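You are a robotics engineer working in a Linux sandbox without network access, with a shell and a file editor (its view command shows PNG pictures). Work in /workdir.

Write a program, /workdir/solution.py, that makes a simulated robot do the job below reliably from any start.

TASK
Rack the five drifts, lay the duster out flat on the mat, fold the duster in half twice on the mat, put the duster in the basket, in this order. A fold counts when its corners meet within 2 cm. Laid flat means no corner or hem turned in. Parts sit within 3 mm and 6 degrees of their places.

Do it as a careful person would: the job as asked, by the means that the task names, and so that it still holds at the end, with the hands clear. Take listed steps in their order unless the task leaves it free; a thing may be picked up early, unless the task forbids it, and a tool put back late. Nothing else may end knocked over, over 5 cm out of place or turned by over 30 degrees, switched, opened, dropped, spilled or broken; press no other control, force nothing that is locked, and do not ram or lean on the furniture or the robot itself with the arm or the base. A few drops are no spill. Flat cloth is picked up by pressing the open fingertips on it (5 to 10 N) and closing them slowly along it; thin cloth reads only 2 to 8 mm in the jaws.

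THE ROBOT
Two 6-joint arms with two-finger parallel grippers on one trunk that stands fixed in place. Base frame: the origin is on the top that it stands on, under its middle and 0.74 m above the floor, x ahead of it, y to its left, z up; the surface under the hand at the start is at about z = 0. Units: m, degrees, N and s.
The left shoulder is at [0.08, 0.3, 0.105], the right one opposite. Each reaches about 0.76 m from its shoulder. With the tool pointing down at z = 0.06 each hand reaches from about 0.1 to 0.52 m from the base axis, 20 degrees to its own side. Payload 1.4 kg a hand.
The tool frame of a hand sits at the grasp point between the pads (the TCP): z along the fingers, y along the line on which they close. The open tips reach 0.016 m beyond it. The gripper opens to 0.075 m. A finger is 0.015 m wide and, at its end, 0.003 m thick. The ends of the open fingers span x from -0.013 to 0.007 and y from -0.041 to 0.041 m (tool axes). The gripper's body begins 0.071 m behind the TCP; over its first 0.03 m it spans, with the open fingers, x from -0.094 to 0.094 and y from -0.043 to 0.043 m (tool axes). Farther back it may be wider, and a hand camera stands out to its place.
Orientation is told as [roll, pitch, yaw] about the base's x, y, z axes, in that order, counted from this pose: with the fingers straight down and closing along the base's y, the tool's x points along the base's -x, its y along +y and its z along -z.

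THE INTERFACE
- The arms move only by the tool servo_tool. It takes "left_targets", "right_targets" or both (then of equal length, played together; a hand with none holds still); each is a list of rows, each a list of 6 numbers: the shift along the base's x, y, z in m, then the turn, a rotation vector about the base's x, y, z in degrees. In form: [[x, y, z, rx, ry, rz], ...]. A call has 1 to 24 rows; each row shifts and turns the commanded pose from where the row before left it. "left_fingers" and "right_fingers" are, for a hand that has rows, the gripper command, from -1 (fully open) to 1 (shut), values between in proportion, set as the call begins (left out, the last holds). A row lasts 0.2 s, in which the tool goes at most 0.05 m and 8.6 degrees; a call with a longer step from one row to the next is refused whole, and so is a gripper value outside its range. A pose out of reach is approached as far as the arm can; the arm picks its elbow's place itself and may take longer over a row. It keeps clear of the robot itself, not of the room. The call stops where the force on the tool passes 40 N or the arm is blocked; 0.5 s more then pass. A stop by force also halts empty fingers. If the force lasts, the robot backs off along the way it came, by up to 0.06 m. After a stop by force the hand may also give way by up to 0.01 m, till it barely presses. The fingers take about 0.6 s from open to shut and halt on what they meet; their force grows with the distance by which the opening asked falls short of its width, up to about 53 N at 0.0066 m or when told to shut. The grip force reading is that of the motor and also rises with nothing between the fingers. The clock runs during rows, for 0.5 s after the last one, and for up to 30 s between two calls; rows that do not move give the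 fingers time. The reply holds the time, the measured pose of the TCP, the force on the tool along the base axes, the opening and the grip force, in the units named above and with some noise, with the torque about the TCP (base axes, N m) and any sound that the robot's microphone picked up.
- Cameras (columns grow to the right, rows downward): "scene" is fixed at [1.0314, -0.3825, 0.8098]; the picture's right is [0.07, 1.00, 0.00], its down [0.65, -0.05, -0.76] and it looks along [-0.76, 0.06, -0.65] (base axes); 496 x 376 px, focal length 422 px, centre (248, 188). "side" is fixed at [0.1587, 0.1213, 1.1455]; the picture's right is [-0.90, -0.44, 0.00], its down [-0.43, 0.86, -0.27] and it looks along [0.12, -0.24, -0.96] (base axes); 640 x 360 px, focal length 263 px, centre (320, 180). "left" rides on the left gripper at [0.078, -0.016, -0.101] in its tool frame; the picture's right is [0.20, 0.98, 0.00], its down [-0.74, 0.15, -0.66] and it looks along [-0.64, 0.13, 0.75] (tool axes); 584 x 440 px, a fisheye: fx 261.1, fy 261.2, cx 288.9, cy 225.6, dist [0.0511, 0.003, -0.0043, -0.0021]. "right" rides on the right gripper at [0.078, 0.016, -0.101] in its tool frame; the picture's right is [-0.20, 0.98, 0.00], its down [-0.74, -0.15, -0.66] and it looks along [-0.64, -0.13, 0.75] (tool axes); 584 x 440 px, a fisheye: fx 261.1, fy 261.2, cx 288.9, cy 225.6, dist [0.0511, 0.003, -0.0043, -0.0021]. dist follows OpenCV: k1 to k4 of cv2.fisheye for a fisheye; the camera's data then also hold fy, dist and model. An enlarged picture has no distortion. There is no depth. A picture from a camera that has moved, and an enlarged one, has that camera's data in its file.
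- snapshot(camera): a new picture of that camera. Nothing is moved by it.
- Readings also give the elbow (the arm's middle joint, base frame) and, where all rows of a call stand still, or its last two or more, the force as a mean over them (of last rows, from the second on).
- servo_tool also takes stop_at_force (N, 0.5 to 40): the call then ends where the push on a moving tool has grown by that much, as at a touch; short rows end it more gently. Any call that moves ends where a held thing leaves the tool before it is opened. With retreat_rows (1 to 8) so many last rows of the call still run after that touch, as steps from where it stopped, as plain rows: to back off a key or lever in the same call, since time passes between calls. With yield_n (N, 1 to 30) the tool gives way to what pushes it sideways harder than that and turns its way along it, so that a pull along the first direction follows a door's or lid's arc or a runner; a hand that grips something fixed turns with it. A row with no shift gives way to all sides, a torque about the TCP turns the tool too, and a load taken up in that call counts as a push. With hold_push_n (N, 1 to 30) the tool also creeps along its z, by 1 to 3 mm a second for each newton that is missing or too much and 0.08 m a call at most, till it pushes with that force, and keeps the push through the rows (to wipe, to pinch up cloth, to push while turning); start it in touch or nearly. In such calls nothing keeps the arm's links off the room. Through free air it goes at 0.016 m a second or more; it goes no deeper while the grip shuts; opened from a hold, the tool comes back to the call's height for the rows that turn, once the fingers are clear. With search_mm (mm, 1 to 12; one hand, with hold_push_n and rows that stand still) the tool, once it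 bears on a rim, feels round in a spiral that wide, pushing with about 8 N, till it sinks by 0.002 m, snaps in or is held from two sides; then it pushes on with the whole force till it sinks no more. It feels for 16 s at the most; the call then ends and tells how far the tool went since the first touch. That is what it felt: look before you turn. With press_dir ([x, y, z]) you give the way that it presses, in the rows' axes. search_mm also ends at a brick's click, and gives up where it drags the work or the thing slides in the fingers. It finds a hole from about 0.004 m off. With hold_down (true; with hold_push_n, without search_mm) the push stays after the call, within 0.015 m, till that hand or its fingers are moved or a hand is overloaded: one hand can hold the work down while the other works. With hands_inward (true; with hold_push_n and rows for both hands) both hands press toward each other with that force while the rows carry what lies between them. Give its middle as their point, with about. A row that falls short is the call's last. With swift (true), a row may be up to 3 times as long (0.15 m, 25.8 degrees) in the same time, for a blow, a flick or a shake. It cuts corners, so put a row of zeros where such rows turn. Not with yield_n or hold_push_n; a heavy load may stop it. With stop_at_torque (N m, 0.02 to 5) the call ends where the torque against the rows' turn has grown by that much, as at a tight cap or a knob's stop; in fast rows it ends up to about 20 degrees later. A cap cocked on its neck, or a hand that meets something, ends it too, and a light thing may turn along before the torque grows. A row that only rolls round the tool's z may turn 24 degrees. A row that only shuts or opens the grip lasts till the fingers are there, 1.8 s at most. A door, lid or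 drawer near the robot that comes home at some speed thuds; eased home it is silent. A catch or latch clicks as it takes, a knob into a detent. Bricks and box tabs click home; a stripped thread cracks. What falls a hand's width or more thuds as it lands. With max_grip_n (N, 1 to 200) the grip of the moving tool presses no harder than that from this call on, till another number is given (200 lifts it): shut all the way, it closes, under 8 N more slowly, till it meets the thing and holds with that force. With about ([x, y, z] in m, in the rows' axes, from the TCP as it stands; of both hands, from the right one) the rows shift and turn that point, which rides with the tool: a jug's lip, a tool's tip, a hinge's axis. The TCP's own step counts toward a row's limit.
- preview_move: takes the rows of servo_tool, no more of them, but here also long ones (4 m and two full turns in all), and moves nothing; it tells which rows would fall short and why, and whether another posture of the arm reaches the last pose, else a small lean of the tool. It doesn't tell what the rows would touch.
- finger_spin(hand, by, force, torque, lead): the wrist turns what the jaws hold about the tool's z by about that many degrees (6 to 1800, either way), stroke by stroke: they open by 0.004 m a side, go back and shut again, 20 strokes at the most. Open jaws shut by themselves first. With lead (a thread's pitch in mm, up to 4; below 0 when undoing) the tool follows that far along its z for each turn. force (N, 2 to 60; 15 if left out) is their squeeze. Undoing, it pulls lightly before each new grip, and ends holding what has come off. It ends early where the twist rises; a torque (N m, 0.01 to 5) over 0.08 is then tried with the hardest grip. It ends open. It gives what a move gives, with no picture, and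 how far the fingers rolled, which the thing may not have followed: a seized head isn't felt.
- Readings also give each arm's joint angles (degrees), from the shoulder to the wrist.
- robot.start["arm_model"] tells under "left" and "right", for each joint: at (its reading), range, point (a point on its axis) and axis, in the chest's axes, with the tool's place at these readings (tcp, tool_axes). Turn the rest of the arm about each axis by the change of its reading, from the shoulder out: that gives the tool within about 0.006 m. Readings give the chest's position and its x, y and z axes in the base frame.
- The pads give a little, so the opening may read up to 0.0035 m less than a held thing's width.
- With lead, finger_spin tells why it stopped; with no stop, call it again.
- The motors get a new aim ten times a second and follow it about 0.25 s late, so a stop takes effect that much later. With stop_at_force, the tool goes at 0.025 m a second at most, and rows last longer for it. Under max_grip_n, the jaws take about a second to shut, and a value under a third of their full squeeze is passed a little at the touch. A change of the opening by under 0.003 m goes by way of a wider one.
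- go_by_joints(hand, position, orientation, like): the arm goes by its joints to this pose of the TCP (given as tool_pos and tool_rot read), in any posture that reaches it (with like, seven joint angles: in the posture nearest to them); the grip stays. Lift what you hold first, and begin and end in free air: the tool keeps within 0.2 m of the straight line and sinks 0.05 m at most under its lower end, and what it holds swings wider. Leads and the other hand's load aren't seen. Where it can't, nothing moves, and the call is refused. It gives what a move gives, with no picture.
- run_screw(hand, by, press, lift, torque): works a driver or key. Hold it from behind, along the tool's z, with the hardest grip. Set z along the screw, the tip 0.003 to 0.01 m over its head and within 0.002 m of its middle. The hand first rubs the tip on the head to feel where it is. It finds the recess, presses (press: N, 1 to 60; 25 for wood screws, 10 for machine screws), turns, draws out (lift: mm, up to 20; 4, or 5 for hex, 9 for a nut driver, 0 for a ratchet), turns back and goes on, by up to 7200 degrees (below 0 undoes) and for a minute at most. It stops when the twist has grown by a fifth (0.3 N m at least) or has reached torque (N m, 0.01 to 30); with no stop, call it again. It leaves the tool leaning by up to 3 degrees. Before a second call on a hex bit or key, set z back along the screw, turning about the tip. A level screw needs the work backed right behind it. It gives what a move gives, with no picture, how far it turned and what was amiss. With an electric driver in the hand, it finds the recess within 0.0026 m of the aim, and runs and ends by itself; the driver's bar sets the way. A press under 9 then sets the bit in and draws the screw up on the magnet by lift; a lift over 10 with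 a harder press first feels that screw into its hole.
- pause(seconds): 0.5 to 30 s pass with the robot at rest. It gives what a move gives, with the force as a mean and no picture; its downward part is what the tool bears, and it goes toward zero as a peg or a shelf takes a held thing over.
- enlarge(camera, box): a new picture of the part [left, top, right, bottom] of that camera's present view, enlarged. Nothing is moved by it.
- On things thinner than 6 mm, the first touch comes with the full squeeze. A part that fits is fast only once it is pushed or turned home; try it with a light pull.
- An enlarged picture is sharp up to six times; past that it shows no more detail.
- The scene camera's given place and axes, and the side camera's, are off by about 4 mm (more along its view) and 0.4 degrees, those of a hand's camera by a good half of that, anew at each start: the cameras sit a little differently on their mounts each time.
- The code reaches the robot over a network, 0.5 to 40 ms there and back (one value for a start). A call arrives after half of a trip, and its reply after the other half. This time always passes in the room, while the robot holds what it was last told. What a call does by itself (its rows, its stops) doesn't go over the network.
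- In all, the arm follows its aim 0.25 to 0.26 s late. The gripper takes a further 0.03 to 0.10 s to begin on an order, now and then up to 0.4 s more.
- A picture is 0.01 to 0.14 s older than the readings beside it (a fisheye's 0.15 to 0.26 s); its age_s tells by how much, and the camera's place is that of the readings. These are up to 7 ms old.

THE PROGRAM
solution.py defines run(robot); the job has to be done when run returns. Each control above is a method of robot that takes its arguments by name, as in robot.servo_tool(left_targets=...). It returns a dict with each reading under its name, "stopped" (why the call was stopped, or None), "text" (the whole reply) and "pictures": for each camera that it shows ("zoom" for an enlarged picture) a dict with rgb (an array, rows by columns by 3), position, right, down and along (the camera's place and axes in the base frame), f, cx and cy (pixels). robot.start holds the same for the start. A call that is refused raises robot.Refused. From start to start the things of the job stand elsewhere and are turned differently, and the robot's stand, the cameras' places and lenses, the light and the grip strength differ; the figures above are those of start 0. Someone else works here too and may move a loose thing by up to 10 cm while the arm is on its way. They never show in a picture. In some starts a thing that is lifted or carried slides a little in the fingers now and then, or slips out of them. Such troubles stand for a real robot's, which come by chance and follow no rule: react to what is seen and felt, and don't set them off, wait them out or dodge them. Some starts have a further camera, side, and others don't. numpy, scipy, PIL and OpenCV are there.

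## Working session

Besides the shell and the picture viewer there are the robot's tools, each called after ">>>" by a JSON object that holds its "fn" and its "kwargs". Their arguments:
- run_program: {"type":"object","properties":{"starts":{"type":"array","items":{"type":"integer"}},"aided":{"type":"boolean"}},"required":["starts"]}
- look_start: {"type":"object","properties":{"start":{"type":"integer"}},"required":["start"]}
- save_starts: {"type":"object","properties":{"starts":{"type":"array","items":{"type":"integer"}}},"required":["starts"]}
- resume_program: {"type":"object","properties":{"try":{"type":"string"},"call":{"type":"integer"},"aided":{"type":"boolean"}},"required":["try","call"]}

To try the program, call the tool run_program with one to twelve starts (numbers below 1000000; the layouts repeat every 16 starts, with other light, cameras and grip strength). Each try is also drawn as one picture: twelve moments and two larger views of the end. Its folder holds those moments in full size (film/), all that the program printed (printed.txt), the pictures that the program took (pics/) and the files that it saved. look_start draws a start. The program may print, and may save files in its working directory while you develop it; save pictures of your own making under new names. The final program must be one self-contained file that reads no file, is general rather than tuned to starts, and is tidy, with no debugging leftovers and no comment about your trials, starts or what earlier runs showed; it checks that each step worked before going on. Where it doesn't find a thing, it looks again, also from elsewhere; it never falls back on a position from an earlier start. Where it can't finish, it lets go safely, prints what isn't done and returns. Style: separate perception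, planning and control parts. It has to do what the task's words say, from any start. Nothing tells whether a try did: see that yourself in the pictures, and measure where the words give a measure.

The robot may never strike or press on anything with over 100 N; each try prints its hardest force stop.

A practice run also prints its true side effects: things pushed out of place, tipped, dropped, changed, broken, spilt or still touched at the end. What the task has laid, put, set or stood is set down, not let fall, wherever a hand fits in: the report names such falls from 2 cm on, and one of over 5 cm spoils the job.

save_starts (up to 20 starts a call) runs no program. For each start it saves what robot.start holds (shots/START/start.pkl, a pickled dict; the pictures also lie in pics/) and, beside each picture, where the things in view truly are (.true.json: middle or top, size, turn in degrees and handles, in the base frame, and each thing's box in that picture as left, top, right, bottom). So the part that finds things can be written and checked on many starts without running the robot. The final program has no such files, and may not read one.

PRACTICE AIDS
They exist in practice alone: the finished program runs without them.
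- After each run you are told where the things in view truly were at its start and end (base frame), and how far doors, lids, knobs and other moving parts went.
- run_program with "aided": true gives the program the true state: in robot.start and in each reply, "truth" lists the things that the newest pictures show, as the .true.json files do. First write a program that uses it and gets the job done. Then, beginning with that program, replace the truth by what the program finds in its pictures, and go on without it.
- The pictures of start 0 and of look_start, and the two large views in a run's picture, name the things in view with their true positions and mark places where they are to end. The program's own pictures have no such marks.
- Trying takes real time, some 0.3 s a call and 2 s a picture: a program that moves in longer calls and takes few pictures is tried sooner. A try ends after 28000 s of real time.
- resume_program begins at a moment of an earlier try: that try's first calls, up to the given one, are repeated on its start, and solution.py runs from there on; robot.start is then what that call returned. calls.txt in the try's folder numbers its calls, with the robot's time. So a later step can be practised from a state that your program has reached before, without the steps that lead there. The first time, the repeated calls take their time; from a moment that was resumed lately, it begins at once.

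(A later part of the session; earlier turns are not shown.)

```bash
cd /workdir; cat src/64_cloth_plans.py; cat src/90_run.py
```

```text
# ======================================================================================
# Planning: how to hold and lay the duster
# ======================================================================================

LOOKOUT = {RIGHT: [-47, -40, 112, 79, 74, 105], LEFT: [43, 0, 70, 65, 57, 58]}
STROKE_YAW = {RIGHT: 30.0, LEFT: -10.0}
RELEASE_HEIGHT = 0.012
STROKE_MARGIN, STROKE_SPREAD, STROKE_LAG = 0.038, 0.004, {RIGHT: 0.025, LEFT: 0.036}
FOOT_SPARE = 0.138
OVERHANG, MOST_OVERHANG = 0.025, 0.035
# For the point midway between the hands: x and y from the flat duster's place, z, and the fingers' forward lean.
COURSES = {
    "diagonal": [(-0.115, -0.01, 0.28, 0), (-0.1, -0.01, 0.22, 0), (-0.02, -0.01, 0.15, 0), (0.095, -0.01, 0.05, 0), (0.13, -0.01, RELEASE_HEIGHT, 0)],
    "edge": [(-0.07, -0.005, 0.335, 0), (-0.052, -0.005, 0.28, 0), (0.055, 0.0, 0.21, 0), (0.185, 0.015, 0.07, 0), (0.222, 0.02, 0.03, 0)],
    "hem": [(-0.07, -0.005, 0.295, 0), (-0.052, -0.005, 0.265, 0), (0.05, 0.0, 0.195, 0), (0.18, 0.015, 0.07, 0), (0.214, 0.02, 0.03, 0)],
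    "fold": [(0.18, 0.0, 0.19, 0), (0.177, 0.0, 0.155, 0), (0.12, 0.0, 0.122, 10), (0.07, 0.0, 0.085, 20), (0.005, 0.0, 0.04, 30),
             (-0.022, 0.0, RELEASE_HEIGHT, 30)],
}
FOLD_LEAD, FOLD_DEPTH, FOLD_OPENING = {RIGHT: -0.0035, LEFT: -0.001}, {RIGHT: 0.004, LEFT: 0.014}, 0.046
# For the right fingertips in the second fold: x and y from the left open corner, z, their yaw, their lean and its bearing.
TURNING_OVER = [(-0.114, -0.255, 0.09, -53, 0, 0), (-0.064, -0.22, 0.135, -25, 10, 0)]
TURNING_BACK = [(-0.099, -0.065, 0.075, 65, 25, 60), (-0.054, -0.115, 0.13, 30, 15, 30)]
OVERHEAD = [(-0.029, -0.168, 0.153, 5, 15, 0), (-0.016, -0.115, 0.16, 22, 15, 20), (-0.019, -0.065, 0.155, 24, 15, 30)]
LANDING = [(-0.018, -0.051, 0.132, 24, 15, 30)]
LOWERING = [(-0.061, -0.047, 0.115, 48, 20, 50), (-0.101, -0.045, 0.078, 70, 25, 60), (-0.125, -0.036, 0.018, 90, 30, 30)]
SCOOP_OPENING, SCOOP_DEPTH = 0.068, 0.058
NUDGE_OPENING = 0.06
TOW_HEIGHT = 0.06


def lookout(hand, mat):
    """A pose from which the hand's camera overlooks the mat."""
    aside = mat.frame.centre[1] - FOOT[RIGHT][1] + 0.02 if hand == LEFT else 0.0
    return tool_pose(hand, LOOKOUT[hand]).moved(np.array([0.0, aside, 0.0]))


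def inspecting(hand, place, other):
    """A pose from which the hand's camera looks down on this place, past the fingertips; `other` is the other hand's pose."""
    yaw, forward, aside = box_points(range(0, 360, 10), range(-12, 13, 4), range(-36, 37, 4)).T
    axes = leaning(aside, yaw + 90) @ leaning(forward, yaw) @ attitude(yaw)
    camera = at_height(place - column(0.34 * np.tan(np.radians(forward + 12))) * heading(yaw), 0.34)
    options = Pose.placing(camera_parts(hand)[0].mean(axis=0), camera, axes)
    return options.item(np.argmin(30 * (hardship(hand, options) + crowding({hand: options, OTHER[hand]: other})) + 5 * forward + np.abs(aside)))


def flat_place(mat):
    """Where the duster is to lie flat: at the mat's far edge, ahead of the right arm's foot."""
    play = (mat.size - DUSTER_SIDE) / 2 + [0.0, 0.004]
    return np.clip(FOOT[RIGHT] + [1.0, 0.02], mat.frame.centre - play, mat.frame.centre + play)


class Grip(NamedTuple):
    """How a hand pinches the cloth at a tip of its outline."""
    tip: Tip
    pose: Pose
    opening: float
    cost: float

    @property
    def yaw(self):
        return bearing(self.pose.axes[:, 1]) - 90

    @property
    def spot(self):
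        return self.pose.at(TIP)[:2]


def grip_at(hand, tip, mat, other, aim):
    """The best pinch at a tip: where the arm can, and always at a straight side, the jaws close along the rim.

    `other` is the other hand's pose; `aim` is the yaw that suits the move to come.
    """
    off, lean, _ = box_points(range(0, 360, 10 if tip.cover < 0.5 else 180), range(-20, 41, 5), (0,)).T
    yaw, askew = bearing(tip.inward) + off, np.abs(wrap(off, 180)) / 90
    spots = tip.point + column(0.022 + 0.009 * askew) * tip.inward
    options = Pose.placing(TIP, at_height(spots, CLOTH_LEVEL + 0.0001 * np.abs(lean)), attitude(yaw, lean))
    hindered = 1000 * np.maximum(WANTED_CLEARANCE - clearance(hand, options, JAW_SPAN, mat.neighbours), 0.0)
    cost = (30 * (hardship(hand, options) + hardship(hand, options.moved(0.03 * UP)) + crowding({hand: options, OTHER[hand]: other}) + hindered)
            + 70 * askew + 0.7 * np.abs(lean) + 0.1 * sideways(hand, options) + 0.3 * np.abs(wrap(yaw - aim)))
    best = cost.argmin()
    return Grip(tip, options.item(best), 0.055 + 0.017 * askew[best], cost[best])


def grips_at(tips, mat, aims):
    """The best pinches of both hands at once, each at its tip."""
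    pairs = []
    for first, second in (HANDS, HANDS[::-1]):
        grip = grip_at(first, tips[first], mat, lookout(second, mat).moved(UP), aims[first])
        pairs.append({first: grip, second: grip_at(second, tips[second], mat, grip.pose, aims[second])})
    return min(pairs, key=cost_of)


def cost_of(grips):
    return sum(grip.cost for grip in grips.values())


def holding_at(hand, xy, z, yaw, lean=0.0, towards=0.0):
    return holding_pose(hand, at_height(xy, z), leaning(lean, towards) @ attitude(yaw))


def set_lower(hand, pose, z):
    """The pose that has the fingertips no higher than z, and the hand upright enough to keep off the table."""
    lean = np.degrees(np.arccos(np.clip(-pose.axes[2, 2], -1, 1)))
    return holding_pose(hand, np.minimum(pose.at(TIP), [np.inf, np.inf, z]), leaning(min(30 - lean, 0), bearing(pose.axes[:, 2])) @ pose.axes)


class Move(NamedTuple):
    """A way to move the duster: pinches, then stretches of stations, each a pose for every hand that holds."""
    kind: str
    grips: dict
    stretches: list


def tip_to_unfold(outline, history, mat):
    """The upper layer's corner, if the duster has just been folded twice and lies on the mat or in the basket; or None."""
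    crossing = history[-1] == "second fold" and outline.crossing_near(outline.middle, outline.yaw() - 90 * (mat.beyond(outline.middle) > 0))
    return crossing.corner.deeper(0.025) if crossing else None


def tip_to_draw(outline, history, passed_over, mat, basket, random):
    """The tip that is most likely a corner and can be pinched, unless it is near the point to be passed over.

    Where the duster may still be doubled, the pinch is set farther in, which parts the layers.
    """
    def doubt(tip):
        hindered = (max(0.16 - length(tip.point - FOOT[RIGHT]), 0.0) + max(tip.point[0] - mat.table_rim + 0.03, 0.0)
                    + max(0.045 - abs(basket.beyond(tip.point + 0.022 * tip.inward)), 0.0)
                    + sum(max(0.07 - length(tip.point - ball[:2]), 0.0) for ball in mat.neighbours))
        return (tip.cover - 0.5 * length(tip.point - outline.middle) + 0.02 * random.normal()
                + 0.3 * (length(tip.point - passed_over) < 0.08) + 10 * hindered)

    tip = min([*outline.tips, Tip(outline.middle, unit(FOOT[RIGHT] - outline.middle))], key=doubt)
    doubled = outline.area > 0.25 and ("second fold" in history[-2:] or history[-4:].count("tip") == 4 and len(history) % 3 == 0)
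    return tip.deeper(0.035 * doubled)


def drawing_out(tip, mat):
    """The move that hangs the duster from one tip and trails it across the mat, which draws out the opposite corner."""
    start, end = mat.frame.centre + [0.15, -0.33], mat.frame.centre + [0.01, 0.17]
    yaw = max(bearing(start - end), arm_bearing(RIGHT, end) - 100)
    grip = grip_at(RIGHT, tip, mat, lookout(LEFT, mat), bearing(tip.inward))
    above = (grip.spot + mat.frame.centre + [0.15, -0.1]) / 2
    up = [(above, 0.25, (wrap(grip.yaw) + yaw) / 2), (start + [0.0, 0.1], 0.42, yaw), (start, 0.45, yaw)]
    down = [(start + share * (end - start), z, yaw) for share, z in ((0.08, 0.37), (0.45, 0.16), (0.85, 0.04), (1.0, RELEASE_HEIGHT))]
    return Move("tip", {RIGHT: grip}, [[{RIGHT: holding_at(RIGHT, *station)} for station in way] for way in (up, down)])


def swivel_for(left, right):
    """The turn that brings two points side by side before the robot."""
    return wrap(90 - bearing(left - right))


def laying(kind, grips, span, place):
    """The move that hangs the duster between both hands and trails it onto the mat along the course of its kind."""
    left, right = grips[LEFT].spot, grips[RIGHT].spot
    swivel, middle, apart = swivel_for(left, right), (left + right) / 2, length(left - right)

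    def station(centre, z, lean=0.0, share=1.0):
        half = heading(90 - (1 - share) * swivel) * min(span, apart + share * (span - apart)) / 2
        return {hand: holding_at(hand, centre - MIRROR[hand] * half, z, grip.yaw + share * swivel, lean) for hand, grip in grips.items()}

    top, *rest = np.array(COURSES[kind]) + np.append(place, [0, 0])
    up = [station(middle + share * (top[:2] - middle), rise * top[2], 0.0, share) for share, rise in ((0.2, 0.45), (0.6, 0.85), (1.0, 1.0))]
    return Move(kind, grips, [up, [station(point[:2], *point[2:]) for point in rest]])


def best_grips(pairs, mat):
    """The best pinches at one of these pairs of tips, each given as left, right and an extra cost; or None."""
    options = []
    for left, right, extra in pairs:
        swivel = swivel_for(left.point, right.point)
        if abs(swivel) < 70 and max(left.point[0], right.point[0]) < mat.table_rim - 0.01:
            grips = grips_at({LEFT: left, RIGHT: right}, mat, {LEFT: -60 - swivel, RIGHT: -30 - swivel})
            if cost_of(grips) < 250:
                options.append((cost_of(grips) + extra, grips))
    return min(options, key=lambda option: option[0], default=(0, None))[1]


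def span_of(grips):
    return length(grips[LEFT].spot - grips[RIGHT].spot)


def laying_by_diagonal(outline, mat):
    """The move that lays the duster as a triangle, held by two opposite corners, or None."""
    grips = best_grips([(left, right, 0) for left, right in itertools.permutations(outline.tips, 2)
                        if length(left.point - right.point) > 0.365 and max(left.cover, right.cover) < 0.36], mat)
    return grips and laying("diagonal", grips, min(span_of(grips) + 0.015, 0.385), flat_place(mat))


def laying_by_edge(outline, mat):
    """The move that opens a triangle, held by one of its ends and by the upper layer at its apex, or None."""
    apex, pairs = outline.tip_towards(180), []
    crossing = outline.corner_crossing(apex.point, bearing(-apex.inward))
    for end in outline.tips if crossing else []:
        bend, misfit = outline.bend_between(apex, end), length(apex.point - end.point) - DUSTER_SIDE
        if -0.07 < misfit < 0.025 and end.cover < 0.36 and bend < 0.03:
            held_hem, side_hem = sorted(-crossing.ways, key=lambda way: way @ (apex.point - end.point))
            pair = Tip(crossing.corner.point + 0.045 * side_hem, held_hem).deeper(0.005), end
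            pairs.append((*sorted(pair, key=lambda tip: -tip.point[1]), 4000 * bend + 2000 * abs(misfit)))
    grips = best_grips(pairs, mat)
    return grips and laying("edge", grips, min(span_of(grips) + 0.01, 0.265), flat_place(mat))


def laying_by_hem(outline, mat, turned_over):
    """The move that lays an open duster anew, held at both sides by its far hem or, to turn it over, by its near one; or None."""
    left, right = (outline.tip_towards(side * (135 if turned_over else 45)).point for side in (1, -1))
    along = unit(left - right)
    onward = across(-along if turned_over else along)

    def side_tip(corner, inward):
        spot = corner + (0.04 + max(corner[0] - mat.table_rim + 0.04, FOOT[RIGHT][0] + 0.072 - corner[0], 0.0)) * onward
        return Tip(outline.nearest_inside(spot, 0.02) - 0.02 * inward, inward)

    grips = best_grips([(side_tip(left, -along), side_tip(right, along), 0)], mat) if 0.22 < length(left - right) < 0.34 else None
    return grips and laying("hem", grips, min(span_of(grips) + 0.035, 0.272), flat_place(mat))


def since(history, *kinds):
    """The moves that came after the last one of these kinds."""
    return list(itertools.takewhile(lambda kind: kind not in kinds, reversed(history)))


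def turning_over(outline, history, mat):
    """The move that turns over a duster that has been laid open the wrong way up, or None."""
    just_laid = set(since(history, "edge", "hem")) <= {"back"} and history[-4:].count("hem") < 4
    return laying_by_hem(outline, mat, True) if just_laid and outline.area > 0.55 and not lies_right_way(outline) else None


def next_laying(outline, history, mat):
    """The move with both hands that opens the duster further after moves of these kinds, or None.

    Laying it anew by its hem is worth while as long as it gets more open each time.
    """
    least_area = [0.6, 0.85, 0.93, 0.97, 0.97, np.inf][since(history, "tip", "diagonal", "fold").count("hem")]
    if history[-1] == "fold" or outline.area > least_area and np.mean(outline.rim[:, 0] > mat.table_rim - 0.005) < 0.15:
        return laying_by_hem(outline, mat, False)
    if history[-1] == "diagonal":
        return laying_by_edge(outline, mat)
    return laying_by_diagonal(outline, mat)


def needs_drawing_back(outline, history, mat):
    """Whether a duster that has just been laid open lies too far beyond the mat's edge."""
    strokes = since(history, "edge", "hem")
    allowed = MOST_OVERHANG if strokes and not is_spread(outline) else OVERHANG
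    return strokes in ([], ["back"], ["back", "back"]) and outline.area > 0.4 and mat.beyond(outline.rim).max() > allowed


def pressing(spots, resting):
    """The poses in which these hands press their shut fingertips on the cloth, each at its spot."""
    paths = steered({hand: [holding_pose(hand, spot, attitude(STROKE_YAW[hand]))] for hand, spot in spots.items()}, resting)
    return {hand: path[0] for hand, path in paths.items()}


def drawing_back(outline, mat):
    """Where the hands press on a duster that lies too far out, and where they draw it, which it follows with some lag.

    They keep away from a corner that is turned in and from the right arm's foot, and draw the hem taut between them.
    """
    frame = Frame(outline.middle, outline.yaw())
    low, high = np.percentile(frame.to_local(outline.rim), [5, 95], axis=0)
    frame.centre = frame.to_base([low[0] + DUSTER_SIDE / 2, (low[1] + high[1]) / 2])
    starts, ends = {}, {}
    for hand in HANDS:
        side = np.array([0.0, -MIRROR[hand]])
        missing = length(outline.rim - frame.to_base(DUSTER_SIDE / 2 * (side - [1.0, 0.0]))).min()
        starts[hand] = outline.nearest_inside(frame.to_base([STROKE_MARGIN - DUSTER_SIDE / 2, 0.0] + np.clip(0.155 - 1.5 * missing, 0.07, 0.135) * side), 0.02)
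        ends[hand] = flat_place(mat) + frame.to_local(starts[hand]) + STROKE_SPREAD * side - [STROKE_LAG[hand], 0.0]
    ahead, aside = ends[RIGHT] - FOOT[RIGHT]
    short = max(np.sqrt(max(FOOT_SPARE ** 2 - aside ** 2, 0.0)) - ahead, 0.0)
    return starts, {hand: end + [short, 0.0] for hand, end in ends.items()}


def first_fold(outline, mat):
    """The move that lifts a flat duster by the middles of two sides and lays the hanging halves on each other, or None."""
    frame, tips = Frame(outline.middle, outline.yaw()), {}
    for hand in HANDS:
        crossing = outline.crossing_near(frame.to_base([0.0, -MIRROR[hand] * CHECK]), frame.yaw)
        if crossing is None:
            return None
        start, outward = crossing.point + FOLD_LEAD[hand] * crossing.ways[0], -MIRROR[hand] * crossing.ways[1]
        tips[hand] = Tip(start + outline.extent(start, outward) * outward, -outward).deeper(FOLD_DEPTH[hand])
    grips = {hand: grip._replace(opening=FOLD_OPENING) for hand, grip in grips_at(tips, mat, {LEFT: -90, RIGHT: -90}).items()}
    return laying("fold", grips, span_of(grips) + 0.003, flat_place(mat))


def second_fold(rise, corner, correction):
    """Stretches that turn the right half over like a page, until it hangs above the left open corner, and lay it down from there.

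    The corner is a frame along the duster's sides. The correction sets how far the half is drawn back, and how far to the side it lands.
    """
    return [[{RIGHT: holding_at(RIGHT, corner.to_base([x, y] + correction * [1.0, min(z / 0.13, 1.0)]), z, corner.yaw + yaw, lean, corner.yaw + towards)}
             for x, y, z, yaw, lean, towards in way] for way in (rise + OVERHEAD, LANDING, LOWERING)]


def nudging(hand, pack):
    """How to even out the hem at which lower layers stick out most: a pose, and how far to draw the top layer.

    In this pose one fingertip pins what sticks out, and the other stands on the top layer.
    """
    margins = pack.outline.margins(pack.top)
    hem = margins.argmax()
    way, other = pack.top.ways[[hem, 1 - hem]]
    towards = bearing(way - 0.29 * other)
    pin = pack.top.corner.point - 0.036 * other + (margins[hem] - 0.005) * way
    spot = at_height(pin - (NUDGE_OPENING / 2 + 0.0015) * heading(towards), CLOTH_LEVEL)
    options = (Pose.placing(TIP, spot, leaning(-1, towards) @ attitude(towards + side)) for side in (-90, 90))
    pose = within_reach(hand, min(options, key=lambda pose: abs(joint_angles(hand, pose)[5])))
    return pose, np.clip(margins[hem] + 0.001, 0.01, 0.018) * heading(towards)


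def scooping(pack):
    """The pose in which one right fingertip stands on the mat before the first crease, and the other on the pack."""
    yaw = pack.frame.yaw
    within = Frame(pack.outline.middle, yaw).to_base([0.0, 0.015])
    spot = within - (pack.outline.extent(within, -heading(yaw)) - SCOOP_DEPTH + SCOOP_OPENING / 2) * heading(yaw)
    return within_reach(RIGHT, Pose.placing(TIP, at_height(spot, CLOTH_LEVEL), leaning(4.5, yaw) @ attitude(yaw + 90)))


def stowing(pose, corner, basket):
    """Stations that tow the folded duster, held at this pose, into the basket.

    The hand keeps low, where the layers stay together, and turns so that the open corner trails behind it.
    """
    start, entry = pose.at(TIP)[:2], Frame(basket.frame.centre, 75 + wrap(basket.frame.yaw + 15, 90))
    marks = [start, start + 0.1 * heading(125), entry.to_base([-0.09, -0.09]), entry.to_base([0.042, -0.008])]
    trailing, yaw = length(start - corner), bearing(pose.axes[:, 1]) - 90 - bearing(start - corner)
    stations = []
    for point in BPoly(np.array(marks)[:, None], [0, 1])(np.linspace(0, 1, 13)[1:]):
        corner = point + trailing * unit(corner - point)
        z = min(np.interp(basket.beyond(point), [0.01, 0.12], [TOW_HEIGHT, 0.03]), 0.018 + 1.3 * length(point - marks[-1]))
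        stations.append({RIGHT: holding_at(RIGHT, point, z, yaw + bearing(point - corner))})
    return stations


# ======================================================================================
# The job as a whole
# ======================================================================================


def run(robot):
    rig, steps, undone = Rig(robot), [], ["racking the drifts", "folding the duster and putting it in the basket"]
    try:
        rack = search_for(rig, Rack, FOOT[RIGHT] + [0.18, -0.3], 0.24, (-88, -40, -65))
        steps.append(Racking(rig, rack))
        steps[-1].run()
        undone.pop(0)
        steps.append(Dusting(rig, search_for(rig, Mat, FOOT[RIGHT] + [0.16, 0.05], 0.35, (-47, 0, 30)), rack))
        steps[-1].run()
        undone[0] = "keeping the drifts in the rack"
        steps.reverse()
        steps[-1].run()
        print("Done: the drifts are racked and the folded duster lies in the basket.")
    except (GiveUp, Mishap, robot.Refused) as trouble:
        print(f"Not done: {' and '.join(undone)} ({trouble}).")
        for step in steps[-1:]:
            step.free_hands()
```

```bash
cd /workdir; cat src/45_duster.py; diff -r /tmp/src_161 src
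```

```text
# ======================================================================================
# Perception: the duster
# ======================================================================================

DUSTER_SIDE = 0.31
CHECK = DUSTER_SIDE / 4
CLOTH_LEVEL, FOLDED_LEVEL = MAT_TOP + 0.002, MAT_TOP + 0.005
OUTLINE_EXCESS = 0.002
TIP_RADIUS = 0.035


def is_duster(rgb):
    return (yellowness(rgb) > 0.27) & (greenness(rgb) < 0.02)


def duster_mask(views, places, z, witnesses=1):
    """Where at level z enough views show the duster, and none shows the mat or the table."""
    seen = bare = 0
    for view in views:
        rgb, shown = view.look_up(at_height(places, z))
        seen, bare = seen + (shown & is_duster(rgb)), bare + (shown & ~is_duster(rgb) & (rgb[..., 0] < 150))
    return (seen >= witnesses) & (bare == 0)


def red_lines(views, chart, level):
    """How strongly each cell of the chart shows a line of the duster's check; sharp and steep views count most."""
    points, total, weights = at_height(chart.places(), level + 0.002), 0.0, 1e-6
    for view in views:
        rgb, shown = view.look_up(points)
        cloth = 1.0 * ndimage.binary_erosion(shown & is_duster(rgb), iterations=2)
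        fine, broad = (ndimage.gaussian_filter(cloth * greenness(rgb), blur) / (ndimage.gaussian_filter(cloth, blur) + 1e-6)
                       for blur in np.array([0.001, 0.005]) / chart.cell)
        pixels = np.abs(np.linalg.det(np.stack(np.gradient(view.project(points), chart.cell, axis=(0, 1)), axis=-1)))
        slant = length(points[..., :2] - view.position[:2]) / view.position[2]
        weight = cloth * pixels / (1 + pixels * (0.002 * slant) ** 2)
        total, weights = total + weight * (broad - fine), weights + weight
    return total / weights


class Tip(NamedTuple):
    """A point where the outline sticks out. Cloth covers a quarter of a disc round a right-angled one."""
    point: np.ndarray
    inward: np.ndarray
    cover: float = 0.5
    rim_index: int = 0

    def deeper(self, depth):
        return self._replace(point=self.point + depth * self.inward)


class Crossing(NamedTuple):
    """Where two lines of the check cross, and the ways in which they run."""
    point: np.ndarray
    ways: np.ndarray

    @property
    def corner(self):
        """The corner that lies one square of the check farther on."""
        return Tip(self.point + CHECK * self.ways.sum(axis=0), -unit(self.ways.sum(axis=0)), 0.25)


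class Outline:
    """The duster as seen from above."""

    def __init__(self, chart, mask, views, level):
        self.chart, self.mask, self.views, self.level = chart, mask, views, level
        self.cells = chart.places()[mask]
        self.middle = self.cells.mean(axis=0)
        self.area = len(self.cells) * (chart.cell / DUSTER_SIDE) ** 2
        pixels = max(cv2.findContours(mask.astype(np.uint8), cv2.RETR_EXTERNAL, cv2.CHAIN_APPROX_NONE)[0], key=len)[:, 0]
        self.rim = chart.place(pixels)
        disc = length(Chart.around(np.zeros(2), TIP_RADIUS, chart.cell).places()) < TIP_RADIUS
        cover = read_at(mean_over(mask, disc), pixels) + np.linspace(0, 1e-5, len(pixels))
        sharpest = (cover == ndimage.minimum_filter1d(cover, int(0.07 / chart.cell), mode="wrap")) & (cover < 0.46)
        self.tips = [Tip(self.rim[i], self.inward_at(self.rim[i]), cover[i], i) for i in np.flatnonzero(sharpest)]

    def inward_at(self, point):
        return unit(self.cells[length(self.cells - point) < 1.3 * TIP_RADIUS].mean(axis=0) - point)

    def rim_between(self, first, second):
        """The shorter stretch of the rim from one tip to another."""
        steps = int(wrap(second.rim_index - first.rim_index, len(self.rim)))
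        return self.rim.take(first.rim_index + np.sign(steps) * np.arange(abs(steps) + 1), axis=0, mode="wrap")

    def bend_between(self, first, second):
        """How far the rim strays from the straight line between two tips."""
        return np.abs((self.rim_between(first, second) - first.point) @ across(unit(second.point - first.point))).max()

    def outermost(self, outward):
        """The point of the rim that lies farthest towards this bearing, or one for each of many."""
        return self.rim[np.argmax(self.rim @ heading(outward).T, axis=0)]

    def reach(self, corner):
        """How far the rim reaches along both axes of a frame that lies at one of its corners."""
        rim = corner.to_local(self.rim)
        return rim[length(rim) < length(rim).min() + 0.035].max(axis=0)

    def height_at(self, outward):
        """How high the corner that points to this bearing stands: where the sight lines to it meet. Zero unless two views show it."""
        places, sights = at_height(Chart.around(self.outermost(outward), 0.04, 0.0005).places(), self.level), []
        for view in self.views:
            rgb, shown = view.look_up(places)
            cloth = places[ndimage.binary_opening(shown & is_duster(rgb), iterations=2)]
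            if shown.mean() > 0.9 and len(cloth):
                reach = cloth[:, :2] @ heading(outward)
                ray = unit(cloth[reach > reach.max() - 0.0015].mean(axis=0) - view.position)
                sights.append((np.eye(3) - np.outer(ray, ray)) @ np.column_stack([np.eye(3), view.position]))
        return np.linalg.solve(*np.hsplit(sum(sights), [3]))[2, 0] if len(sights) > 1 else 0.0

    def sides(self):
        """The width and the length of the smallest rectangle round the outline."""
        return np.sort(cv2.minAreaRect((1000 * self.rim).astype(np.float32))[1]) / 1000

    def tip_towards(self, outward):
        index = np.argmax(self.rim @ heading(outward))
        return min(self.tips, key=lambda tip: abs(wrap(tip.rim_index - index, len(self.rim))))

    def nearest_inside(self, point, depth):
        """The place nearest to a point among those that lie this deep within the outline."""
        depths = ndimage.distance_transform_edt(self.mask)[self.mask] * self.chart.cell
        return self.cells[np.argmin(length(self.cells - point) + 10 * np.maximum(depth - depths, 0.0))]

    def yaw(self):
        """How far the check is turned."""
        lines = red_lines(self.views, Chart.around(self.middle, 0.13, 0.001), self.level)
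        slope = ndimage.gaussian_filter(lines, 1.5, order=(1, 0)) + 1j * ndimage.gaussian_filter(lines, 1.5, order=(0, 1))
        return np.angle(np.sum(slope ** 4 / (np.abs(slope) ** 2 + 1e-12)), deg=True) / 4

    def crossing_near(self, place, yaw):
        """The crossing of the check that lies nearest to a place, with its lines running on about along and across `yaw`; or None."""
        chart, window = Chart.around(place, 0.12, 0.001), Chart.around(np.zeros(2), 0.04, 0.001).places()
        lines = np.minimum(red_lines(self.views, chart, self.level), 0.05)
        ways = heading(yaw + np.array([[0.0], [90.0]]) + np.arange(-24, 25))
        scores = np.array([[mean_over(lines, np.exp(-(window @ across(way) / 0.001) ** 2) * (length(window) < 0.04))
                            for way in fan[::2]] for fan in ways])
        near = np.abs(Frame(place, yaw).to_local(chart.places())).max(axis=-1) < CHECK / 2
        strength = near * np.sqrt(scores.max(axis=1).clip(0.0).prod(axis=0))
        if strength.max() < 0.01:
            return None
        point = chart.places()[np.unravel_index(strength.argmax(), strength.shape)]
        rays = sum(read_at(lines, chart.pixel(point + step * ways)) for step in np.arange(0.01, 0.068, 0.002))
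        return Crossing(point, ways[[0, 1], ndimage.gaussian_filter1d(rays, 1.5).argmax(axis=1)])

    def corner_crossing(self, corner, outward):
        """The upper layer's last crossing before a corner of the outline that points to this bearing; or None."""
        return self.crossing_near(corner - 1.7 * CHECK * heading(outward), outward - 45)

    def extent(self, start, way):
        """How far the outline goes on from a place within it."""
        cells = Frame(start, bearing(way)).to_local(self.cells)
        return np.sum((cells[:, 0] > 0) * np.maximum(1 - np.abs(cells[:, 1]) / 0.015, 0.0)) * self.chart.cell ** 2 / 0.015

    def margins(self, crossing):
        """How far lower layers stick out at the two hems that meet in the corner beyond this crossing."""
        return np.array([self.extent(crossing.point + CHECK / 2 * other, way) - CHECK - OUTLINE_EXCESS
                         for way, other in (crossing.ways, crossing.ways[::-1])]).clip(0.0)


def cloth_chart(mat):
    return Chart(mat.frame.centre - [0.27, 0.36], mat.frame.centre + [0.27, 0.62], 0.0015)


def find_duster(views, mat, rack, level=CLOTH_LEVEL):
    """The duster's outline in these views, or None."""
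    chart = cloth_chart(mat)
    places = chart.places()
    mask = duster_mask(views, places, level)
    for z in (0.012, 0.02):
        mask |= duster_mask(views, places, z, witnesses=3)
    mask &= (rack.beyond(places) > 0.012) & (places[..., 0] < mat.table_rim)
    mask = ndimage.binary_opening(ndimage.binary_fill_holes(ndimage.binary_closing(mask, iterations=2)))
    labels, count = ndimage.label(mask)
    sizes = np.bincount(labels[mask], minlength=1)
    return Outline(chart, labels == sizes.argmax(), views, level) if sizes.max() * chart.cell ** 2 > 0.004 else None


def has_moved(before, after, mat):
    """Whether the duster has left one place for another between two views of a fixed camera."""
    places = at_height(cloth_chart(mat).places()[::2, ::2], CLOTH_LEVEL)
    (then, shown_then), (now, shown_now) = before.look_up(places), after.look_up(places)
    change = (shown_then & shown_now) * (1 * is_duster(now) - is_duster(then))
    return all(ndimage.binary_erosion(change == sign).sum() > 25 for sign in (-1, 1))


def line_offset(view, pose, opening):
    """How far along the tool's y a line of the check lies from the middle between the open fingertips, which stand on the cloth."""
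    offsets = np.linspace(-0.016, 0.016, 65)

    def colours(x, y, z):
        strip = box_points(x + np.linspace(-0.002, 0.002, 5), y + offsets, (z,))
        return view.look_up(pose.position + strip.reshape(5, -1, 3) @ pose.axes.T)[0].mean(axis=0)

    edges = sum(side * ndimage.gaussian_filter1d(colours(0.004, -side * opening / 2, 0.009)[:, 0], 2, order=1) for side in (-1, 1))
    redness = ndimage.gaussian_filter1d(greenness(colours(*TIP)), 3, order=2, mode="nearest")
    return offsets[redness.argmax()] - offsets[edges.argmax()]


def is_spread(outline):
    """Whether the outline is the full square, with no corner or hem missing."""
    corners = outline.outermost(outline.yaw() + np.arange(45, 360, 90))
    return (outline.area > 1.015 and length(corners - np.roll(corners, 1, axis=0)).min() > 0.3
            and length(corners[:2] - corners[2:]).min() > 0.43)


def is_smooth(outline):
    """Whether no corner of a spread duster curls up."""
    bearings = outline.yaw() + np.arange(45, 360, 90)
    corners = outline.outermost(bearings)
    return length(corners - np.roll(corners, 1, axis=0)).min() > 0.304 and max(map(outline.height_at, bearings)) < 0.0125


def lies_right_way(outline):
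    """Whether the two red hems of an open duster meet at its near left or its far right corner.

    Those two corners are the stiff ones of the weave: they do not curl up where the folds hide them.
    """
    chart, red = Chart.around(outline.middle, 0.22, 0.001), []
    lines = ndimage.maximum_filter(red_lines(outline.views, chart, outline.level), 9)
    for outward in heading(outline.yaw() + np.array([90, 180, 270])):
        out, along = Frame(outline.middle, bearing(outward)).to_local(outline.rim).T
        hem = outline.rim[(out > 0) & (np.abs(along) < 0.35 * np.ptp(along))]
        red.append(np.median(read_at(lines, chart.pixel(hem - 0.003 * outward))))
    left, near, right = red
    return (2 * near - left - right) * (left - right) > -2e-4


def layer_shift(outline):
    """How far the lower layer of a halved duster is seen to lie from the upper one; infinite unless it is halved."""
    yaw = outline.yaw()
    right, left = (outline.crossing_near(outline.middle + CHECK * heading(yaw + 2 * side), yaw + side - 45) for side in (-45, 45))
    if not (right and left and 0.47 < outline.area < 0.56):
        return np.inf
    (right_side, right_hem), (left_hem, left_side) = outline.margins(right), outline.margins(left)
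    return np.hypot(0.7 * max(right_hem, left_hem), left_side - right_side)


def open_corner(outline):
    """The left open corner of a halved duster, as a frame along its sides."""
    yaw = outline.yaw()
    tip = Frame(outline.outermost(yaw + 45), yaw)
    return Frame(tip.to_base(outline.reach(tip).clip(0.0, 0.006)), yaw)


def overshoot(outline, corner):
    """How much too far the upper half of a duster folded twice reaches past this open corner of the lower half.

    Of its layers one should just stick out at either hem. Where neither does, the check tells how far they fall short.
    """
    reach, crossing = outline.reach(corner), outline.crossing_near(corner.to_base([-CHECK, -CHECK]), corner.yaw)
    short = corner.to_local(crossing.corner.point) - [0.006, -0.015] if crossing else 2 * (corner.to_local(outline.middle) + CHECK)
    return np.where(reach > 0.003, reach - [0.004, 0.005], np.minimum(short, -0.001))


class Pack(NamedTuple):
    """The duster folded twice: its outline and the crossing on its top layer.

    The crossing's ways lead from the first and from the second crease to the hems.
    """
    outline: Outline
    top: Crossing

    @property
    def frame(self):
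        return Frame(self.top.point, bearing(self.top.ways.sum(axis=0)) - 45)

    @property
    def corners(self):
        """The layers' corners that show as steps in the outline, in the pack's axes from where the check puts the top one.

        The top one is added unless it is among them.
        """
        rim = Frame(self.top.corner.point, self.frame.yaw).to_local(ndimage.gaussian_filter1d(self.outline.rim, 0.8, axis=0, mode="wrap"))
        reach = rim @ heading(np.array([32, 58])).T
        steps = rim[(reach == ndimage.maximum_filter1d(reach, 7, axis=0, mode="wrap")).any(axis=1) & (length(rim) < 0.05)]
        return steps if np.any((steps.max(axis=1) < 0.004) & (length(steps) < 0.02)) else np.vstack([steps, np.zeros(2)])

    @property
    def gap(self):
        """How far its corners lie apart; infinite unless it is about a square of half the duster's side."""
        corners, (width, height) = self.corners, self.outline.sides() - DUSTER_SIDE / 2
        return length(corners[:, None] - corners).max() if width > -0.008 and height < 0.032 else np.inf

    @property
    def setback(self):
        """How far the lower half sticks out at the first crease, and so falls short at the hem, where it is hidden."""
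        onward, aside = self.top.ways
        return self.outline.extent(self.top.point + 0.6 * CHECK * aside, -onward) - CHECK - OUTLINE_EXCESS

    def gap_to(self, point):
        """How far its corners lie from a hidden one."""
        return length(Frame(self.top.corner.point, self.frame.yaw).to_base(self.corners) - point).max()


def find_pack(outline, yaw):
    """The pack within this outline, whose first crease faces away from about this bearing; or None."""
    top = outline and outline.crossing_near(outline.middle, yaw)
    return top and Pack(outline, top)
diff -r /tmp/src_161/20_views.py src/20_views.py
102,105d101
<     def on_level(self, pixels, z):
<         """Where the rays through these pixels meet the level z."""
<         return meet_level(self.position, self.rays(pixels), z)
< 
diff -r /tmp/src_161/45_duster.py src/45_duster.py
94a95,99
>     def reach(self, corner):
>         """How far the rim reaches along both axes of a frame that lies at one of its corners."""
>         rim = corner.to_local(self.rim)
>         return rim[length(rim) < length(rim).min() + 0.035].max(axis=0)
> 
224,225c229,230
< def open_corners(outline):
<     """For both ends of a halved duster: the upper corner, and how far beyond it the lower one is seen to lie; or None."""
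---
> def layer_shift(outline):
>     """How far the lower layer of a halved duster is seen to lie from the upper one; infinite unless it is halved."""
228,229c233,234
<     if not (right and left and 0.42 < outline.area < 0.62):
<         return None
---
>     if not (right and left and 0.47 < outline.area < 0.56):
>         return np.inf
231,232c236,243
<     aside = (left_side - right_side) * heading(yaw + 90)
<     return [(right.corner, right_hem * heading(yaw) + aside), (left.corner, left_hem * heading(yaw) + aside)]
---
>     return np.hypot(0.7 * max(right_hem, left_hem), left_side - right_side)
> 
> 
> def open_corner(outline):
>     """The left open corner of a halved duster, as a frame along its sides."""
>     yaw = outline.yaw()
>     tip = Frame(outline.outermost(yaw + 45), yaw)
>     return Frame(tip.to_base(outline.reach(tip).clip(0.0, 0.006)), yaw)
236c247
<     """How far the upper half of a duster folded twice reaches past this open corner of the lower half.
---
>     """How much too far the upper half of a duster folded twice reaches past this open corner of the lower half.
238c249
<     The check tells it for the top layer, which lies a little to one side of the hidden one; failing that, the outline's middle does.
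---
>     Of its layers one should just stick out at either hem. Where neither does, the check tells how far they fall short.
240,241c251,253
<     crossing = outline.crossing_near(corner.to_base([-CHECK, -CHECK]), corner.yaw)
<     return corner.to_local(crossing.corner.point) - [0.011, -0.01] if crossing else 2 * (corner.to_local(outline.middle) + CHECK)
---
>     reach, crossing = outline.reach(corner), outline.crossing_near(corner.to_base([-CHECK, -CHECK]), corner.yaw)
>     short = corner.to_local(crossing.corner.point) - [0.006, -0.015] if crossing else 2 * (corner.to_local(outline.middle) + CHECK)
>     return np.where(reach > 0.003, reach - [0.004, 0.005], np.minimum(short, -0.001))
271a284,293
> 
>     @property
>     def setback(self):
>         """How far the lower half sticks out at the first crease, and so falls short at the hem, where it is hidden."""
>         onward, aside = self.top.ways
>         return self.outline.extent(self.top.point + 0.6 * CHECK * aside, -onward) - CHECK - OUTLINE_EXCESS
> 
>     def gap_to(self, point):
>         """How far its corners lie from a hidden one."""
>         return length(Frame(self.top.corner.point, self.frame.yaw).to_base(self.corners) - point).max()
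diff -r /tmp/src_161/64_cloth_plans.py src/64_cloth_plans.py
23,28c23,27
< TURNING_OVER = [(-0.11, -0.25, 0.09, -53, 0, 0), (-0.06, -0.215, 0.135, -25, 10, 0)]
< TURNING_BACK = [(-0.095, -0.06, 0.075, 65, 25, 60), (-0.05, -0.11, 0.13, 30, 15, 30)]
< OVERHEAD = [(-0.025, -0.163, 0.153, 5, 15, 0), (-0.012, -0.11, 0.16, 22, 15, 20), (-0.015, -0.06, 0.155, 24, 15, 30)]
< LANDING = [(-0.014, -0.046, 0.132, 24, 15, 30)]
< LOWERING = [(-0.057, -0.042, 0.115, 48, 20, 50), (-0.097, -0.04, 0.078, 70, 25, 60), (-0.121, -0.031, 0.018, 90, 30, 30)]
< NEST_SHARE = 0.004
---
> TURNING_OVER = [(-0.114, -0.255, 0.09, -53, 0, 0), (-0.064, -0.22, 0.135, -25, 10, 0)]
> TURNING_BACK = [(-0.099, -0.065, 0.075, 65, 25, 60), (-0.054, -0.115, 0.13, 30, 15, 30)]
> OVERHEAD = [(-0.029, -0.168, 0.153, 5, 15, 0), (-0.016, -0.115, 0.16, 22, 15, 20), (-0.019, -0.065, 0.155, 24, 15, 30)]
> LANDING = [(-0.018, -0.051, 0.132, 24, 15, 30)]
> LOWERING = [(-0.061, -0.047, 0.115, 48, 20, 50), (-0.101, -0.045, 0.078, 70, 25, 60), (-0.125, -0.036, 0.018, 90, 30, 30)]
299,307d297
< def easing(corner, shift):
<     """Where a finger presses on the halved duster, whose lower layer lies at this shift, and how far it draws the top layer.
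< 
<     In the second fold this layer goes round the inside and would come out too long; so it shares its excess between both ends.
<     """
<     lacking = NEST_SHARE + shift @ heading(corner.yaw + 90)
<     return corner.to_base([-0.03, -0.035]), np.clip(0.9 * lacking, -0.011, 0.011) * heading(corner.yaw + 100)
< 
< 
317c307
<     pin = pack.top.corner.point - 0.036 * other + max(0.7 * margins[hem], 0.009) * way
---
>     pin = pack.top.corner.point - 0.036 * other + (margins[hem] - 0.005) * way
321c311
<     return pose, np.clip(margins[hem] - 0.002, 0.008, 0.018) * heading(towards)
---
>     return pose, np.clip(margins[hem] + 0.001, 0.01, 0.018) * heading(towards)
diff -r /tmp/src_161/82_duster.py src/82_duster.py
10c10
< SCOOP_WINDUP, NUDGE_WINDUP = 0.013, {RIGHT: 0.01, LEFT: 0.015}
---
> SCOOP_WINDUP, NUDGE_WINDUP = 0.013, 0.01
12c12
< CLOSE_GAP, WIDEST_GAP = 0.014, 0.019
---
> CLOSE_GAP, WIDEST_GAP = 0.0135, 0.0175
15c15
< MOST_ATTEMPTS, MOST_MOVES = 10, 60
---
> MOST_ATTEMPTS, MOST_PACKS, MOST_MOVES = 14, 5, 60
26c26
<         self.holding, self.history = set(), ["start"]
---
>         self.holding, self.history, self.flaws = set(), ["start"], []
29a30
>             self.flaws = []
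32d32
<                 return
34a35,38
>                 continue
>             if self.flaws:
>                 raise GiveUp(f"the duster is in the basket, but {self.flaws[-1]}")
>             return
36a41,46
>     def insist(self, condition, flaw):
>         """Has the duster folded anew unless the condition holds; after many foldings the flaw is only noted."""
>         need(condition or self.history.count("second fold") >= MOST_PACKS, flaw)
>         if not condition:
>             self.flaws.append(flaw)
> 
66,71d75
<     def open_ends(self):
<         """The halved duster's outline and its open corners, right and left."""
<         self.rig.withdraw({LEFT: lookout(LEFT, self.mat)})
<         outline = self.outline()
<         return outline, need(open_corners(outline), "it does not lie folded in half")
< 
201,213d204
<     def ease(self, hand, spot, shift):
<         """Presses shut fingertips on the top layer and draws it a short way, step by step until the soft wrist has followed."""
<         rig = self.rig
<         self.touch({hand: spot})
<         rig.hold([hand], rows=5, **PAT_PUSH)
<         goal = rig.pose(hand).at(TIP)[:2] + shift
<         for _ in range(8):
<             left = goal - rig.pose(hand).at(TIP)[:2]
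<             if left @ unit(shift) < 0.003:
<                 break
<             rig.hold([hand], rows=2, shift=min(length(left), 0.012) * unit(left), **PAT_PUSH)
<         self.lift([hand], 0.05)
< 
215c206,209
<         """Draws the pack's top layer over lower ones that stick out: one finger stays put and pins them, the other closes in."""
---
>         """Draws the pack's top layer over lower ones that stick out: one finger pins them, the other closes in.
> 
>         On the mat the hand goes along with that finger; on the basket's smooth floor this would only push the whole pack.
>         """
216a211
>         on_mat = self.mat.beyond(pack.outline.middle) < 0
221c216
<         rig.hold([hand], rows=2, shift=NUDGE_WINDUP[hand] * unit(shift), **PAT_PUSH)
---
>         rig.hold([hand], rows=2, shift=on_mat * NUDGE_WINDUP * unit(shift), **PAT_PUSH)
223c218
<             rig.hold([hand], rows=2, opening=NUDGE_OPENING - share * length(shift), shift=0.22 * shift, **PAT_PUSH)
---
>             rig.hold([hand], rows=2, opening=NUDGE_OPENING - share * length(shift), shift=on_mat * 0.22 * shift, **PAT_PUSH)
288,299c283,287
<         outline, ends = self.open_ends()
<         need(all(length(shift) < 0.012 for _, shift in ends), "the first fold is not true")
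<         need(outline.height_at(45) < TUCK_HEIGHT, "a corner is tucked in")
<         upper, shift = ends[1]
<         corner = Frame(upper.point + shift / 2, bearing(-upper.inward) - 45)
<         for _ in range(3):
<             spot, way = easing(corner, shift)
<             if length(way) < 0.004:
<                 break
<             self.ease(LEFT, spot, way)
<             _, (_, (_, shift)) = self.open_ends()
<         return corner
---
>         self.rig.withdraw({LEFT: lookout(LEFT, self.mat)})
>         outline = self.outline()
>         need(layer_shift(outline) < 0.0075, "the first fold is not true")
>         need(max(map(outline.height_at, (-45, 45))) < TUCK_HEIGHT, "a corner is tucked in")
>         return open_corner(outline)
302c290
<         """Turns the right half over onto the left one, and lays it down anew until their corners meet. Returns where the pack lies."""
---
>         """Turns the right half over onto the left one, and lays it down anew until their corners meet. Returns the pack."""
311c299
<             if length(miss) < 0.012:
---
>             if length(miss) < 0.0075:
313c301
<             correction -= np.clip(0.55 * miss, -0.012, 0.012)
---
>             correction -= np.clip(0.65 * miss, -0.012, 0.012)
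316c304,306
<         return Frame(corner.to_base([-CHECK, -CHECK]), corner.yaw)
---
>         pack = self.square_up(RIGHT, Frame(corner.to_base([-CHECK, -CHECK]), corner.yaw))
>         self.insist(pack.gap_to(corner.centre) < 0.02, "its halves do not lie on each other")
>         return pack
321,322c311,312
<         for most in (CLOSE_GAP, WIDEST_GAP - 0.002, WIDEST_GAP):
<             if most < pack.gap < 0.045 and pack.outline.margins(pack.top).max() > 0.007:
---
>         for most in (CLOSE_GAP, WIDEST_GAP - 0.001, WIDEST_GAP):
>             if most < pack.gap < 0.045 and pack.outline.margins(pack.top).max() > 0.006:
325c315
<         need(pack.gap < WIDEST_GAP, "its corners do not meet")
---
>         self.insist(pack.gap < WIDEST_GAP, "its corners do not meet")
328,329c318,319
<     def take_up(self, frame):
<         """Takes hold of the pack that lies about at this frame, once it is true. Returns it as it lay."""
---
>     def take_up(self, pack):
>         """Takes hold of the pack. Returns it as it lay at that time."""
331d320
<             pack = self.square_up(RIGHT, frame)
337c326
<                 frame = Frame(self.survey(FOLDED_LEVEL).middle, frame.yaw)
---
>             pack = self.square_up(RIGHT, Frame(self.survey(FOLDED_LEVEL).middle, pack.frame.yaw))
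348c337,338
<         need(basket.beyond(pack.outline.rim).max() < 0.005, "it does not lie in the basket")
---
>         need(basket.beyond(pack.outline.rim).max() < 0.01, "it does not lie in the basket")
>         self.insist(pack.setback < 0.0095, "its halves have slid apart")
```

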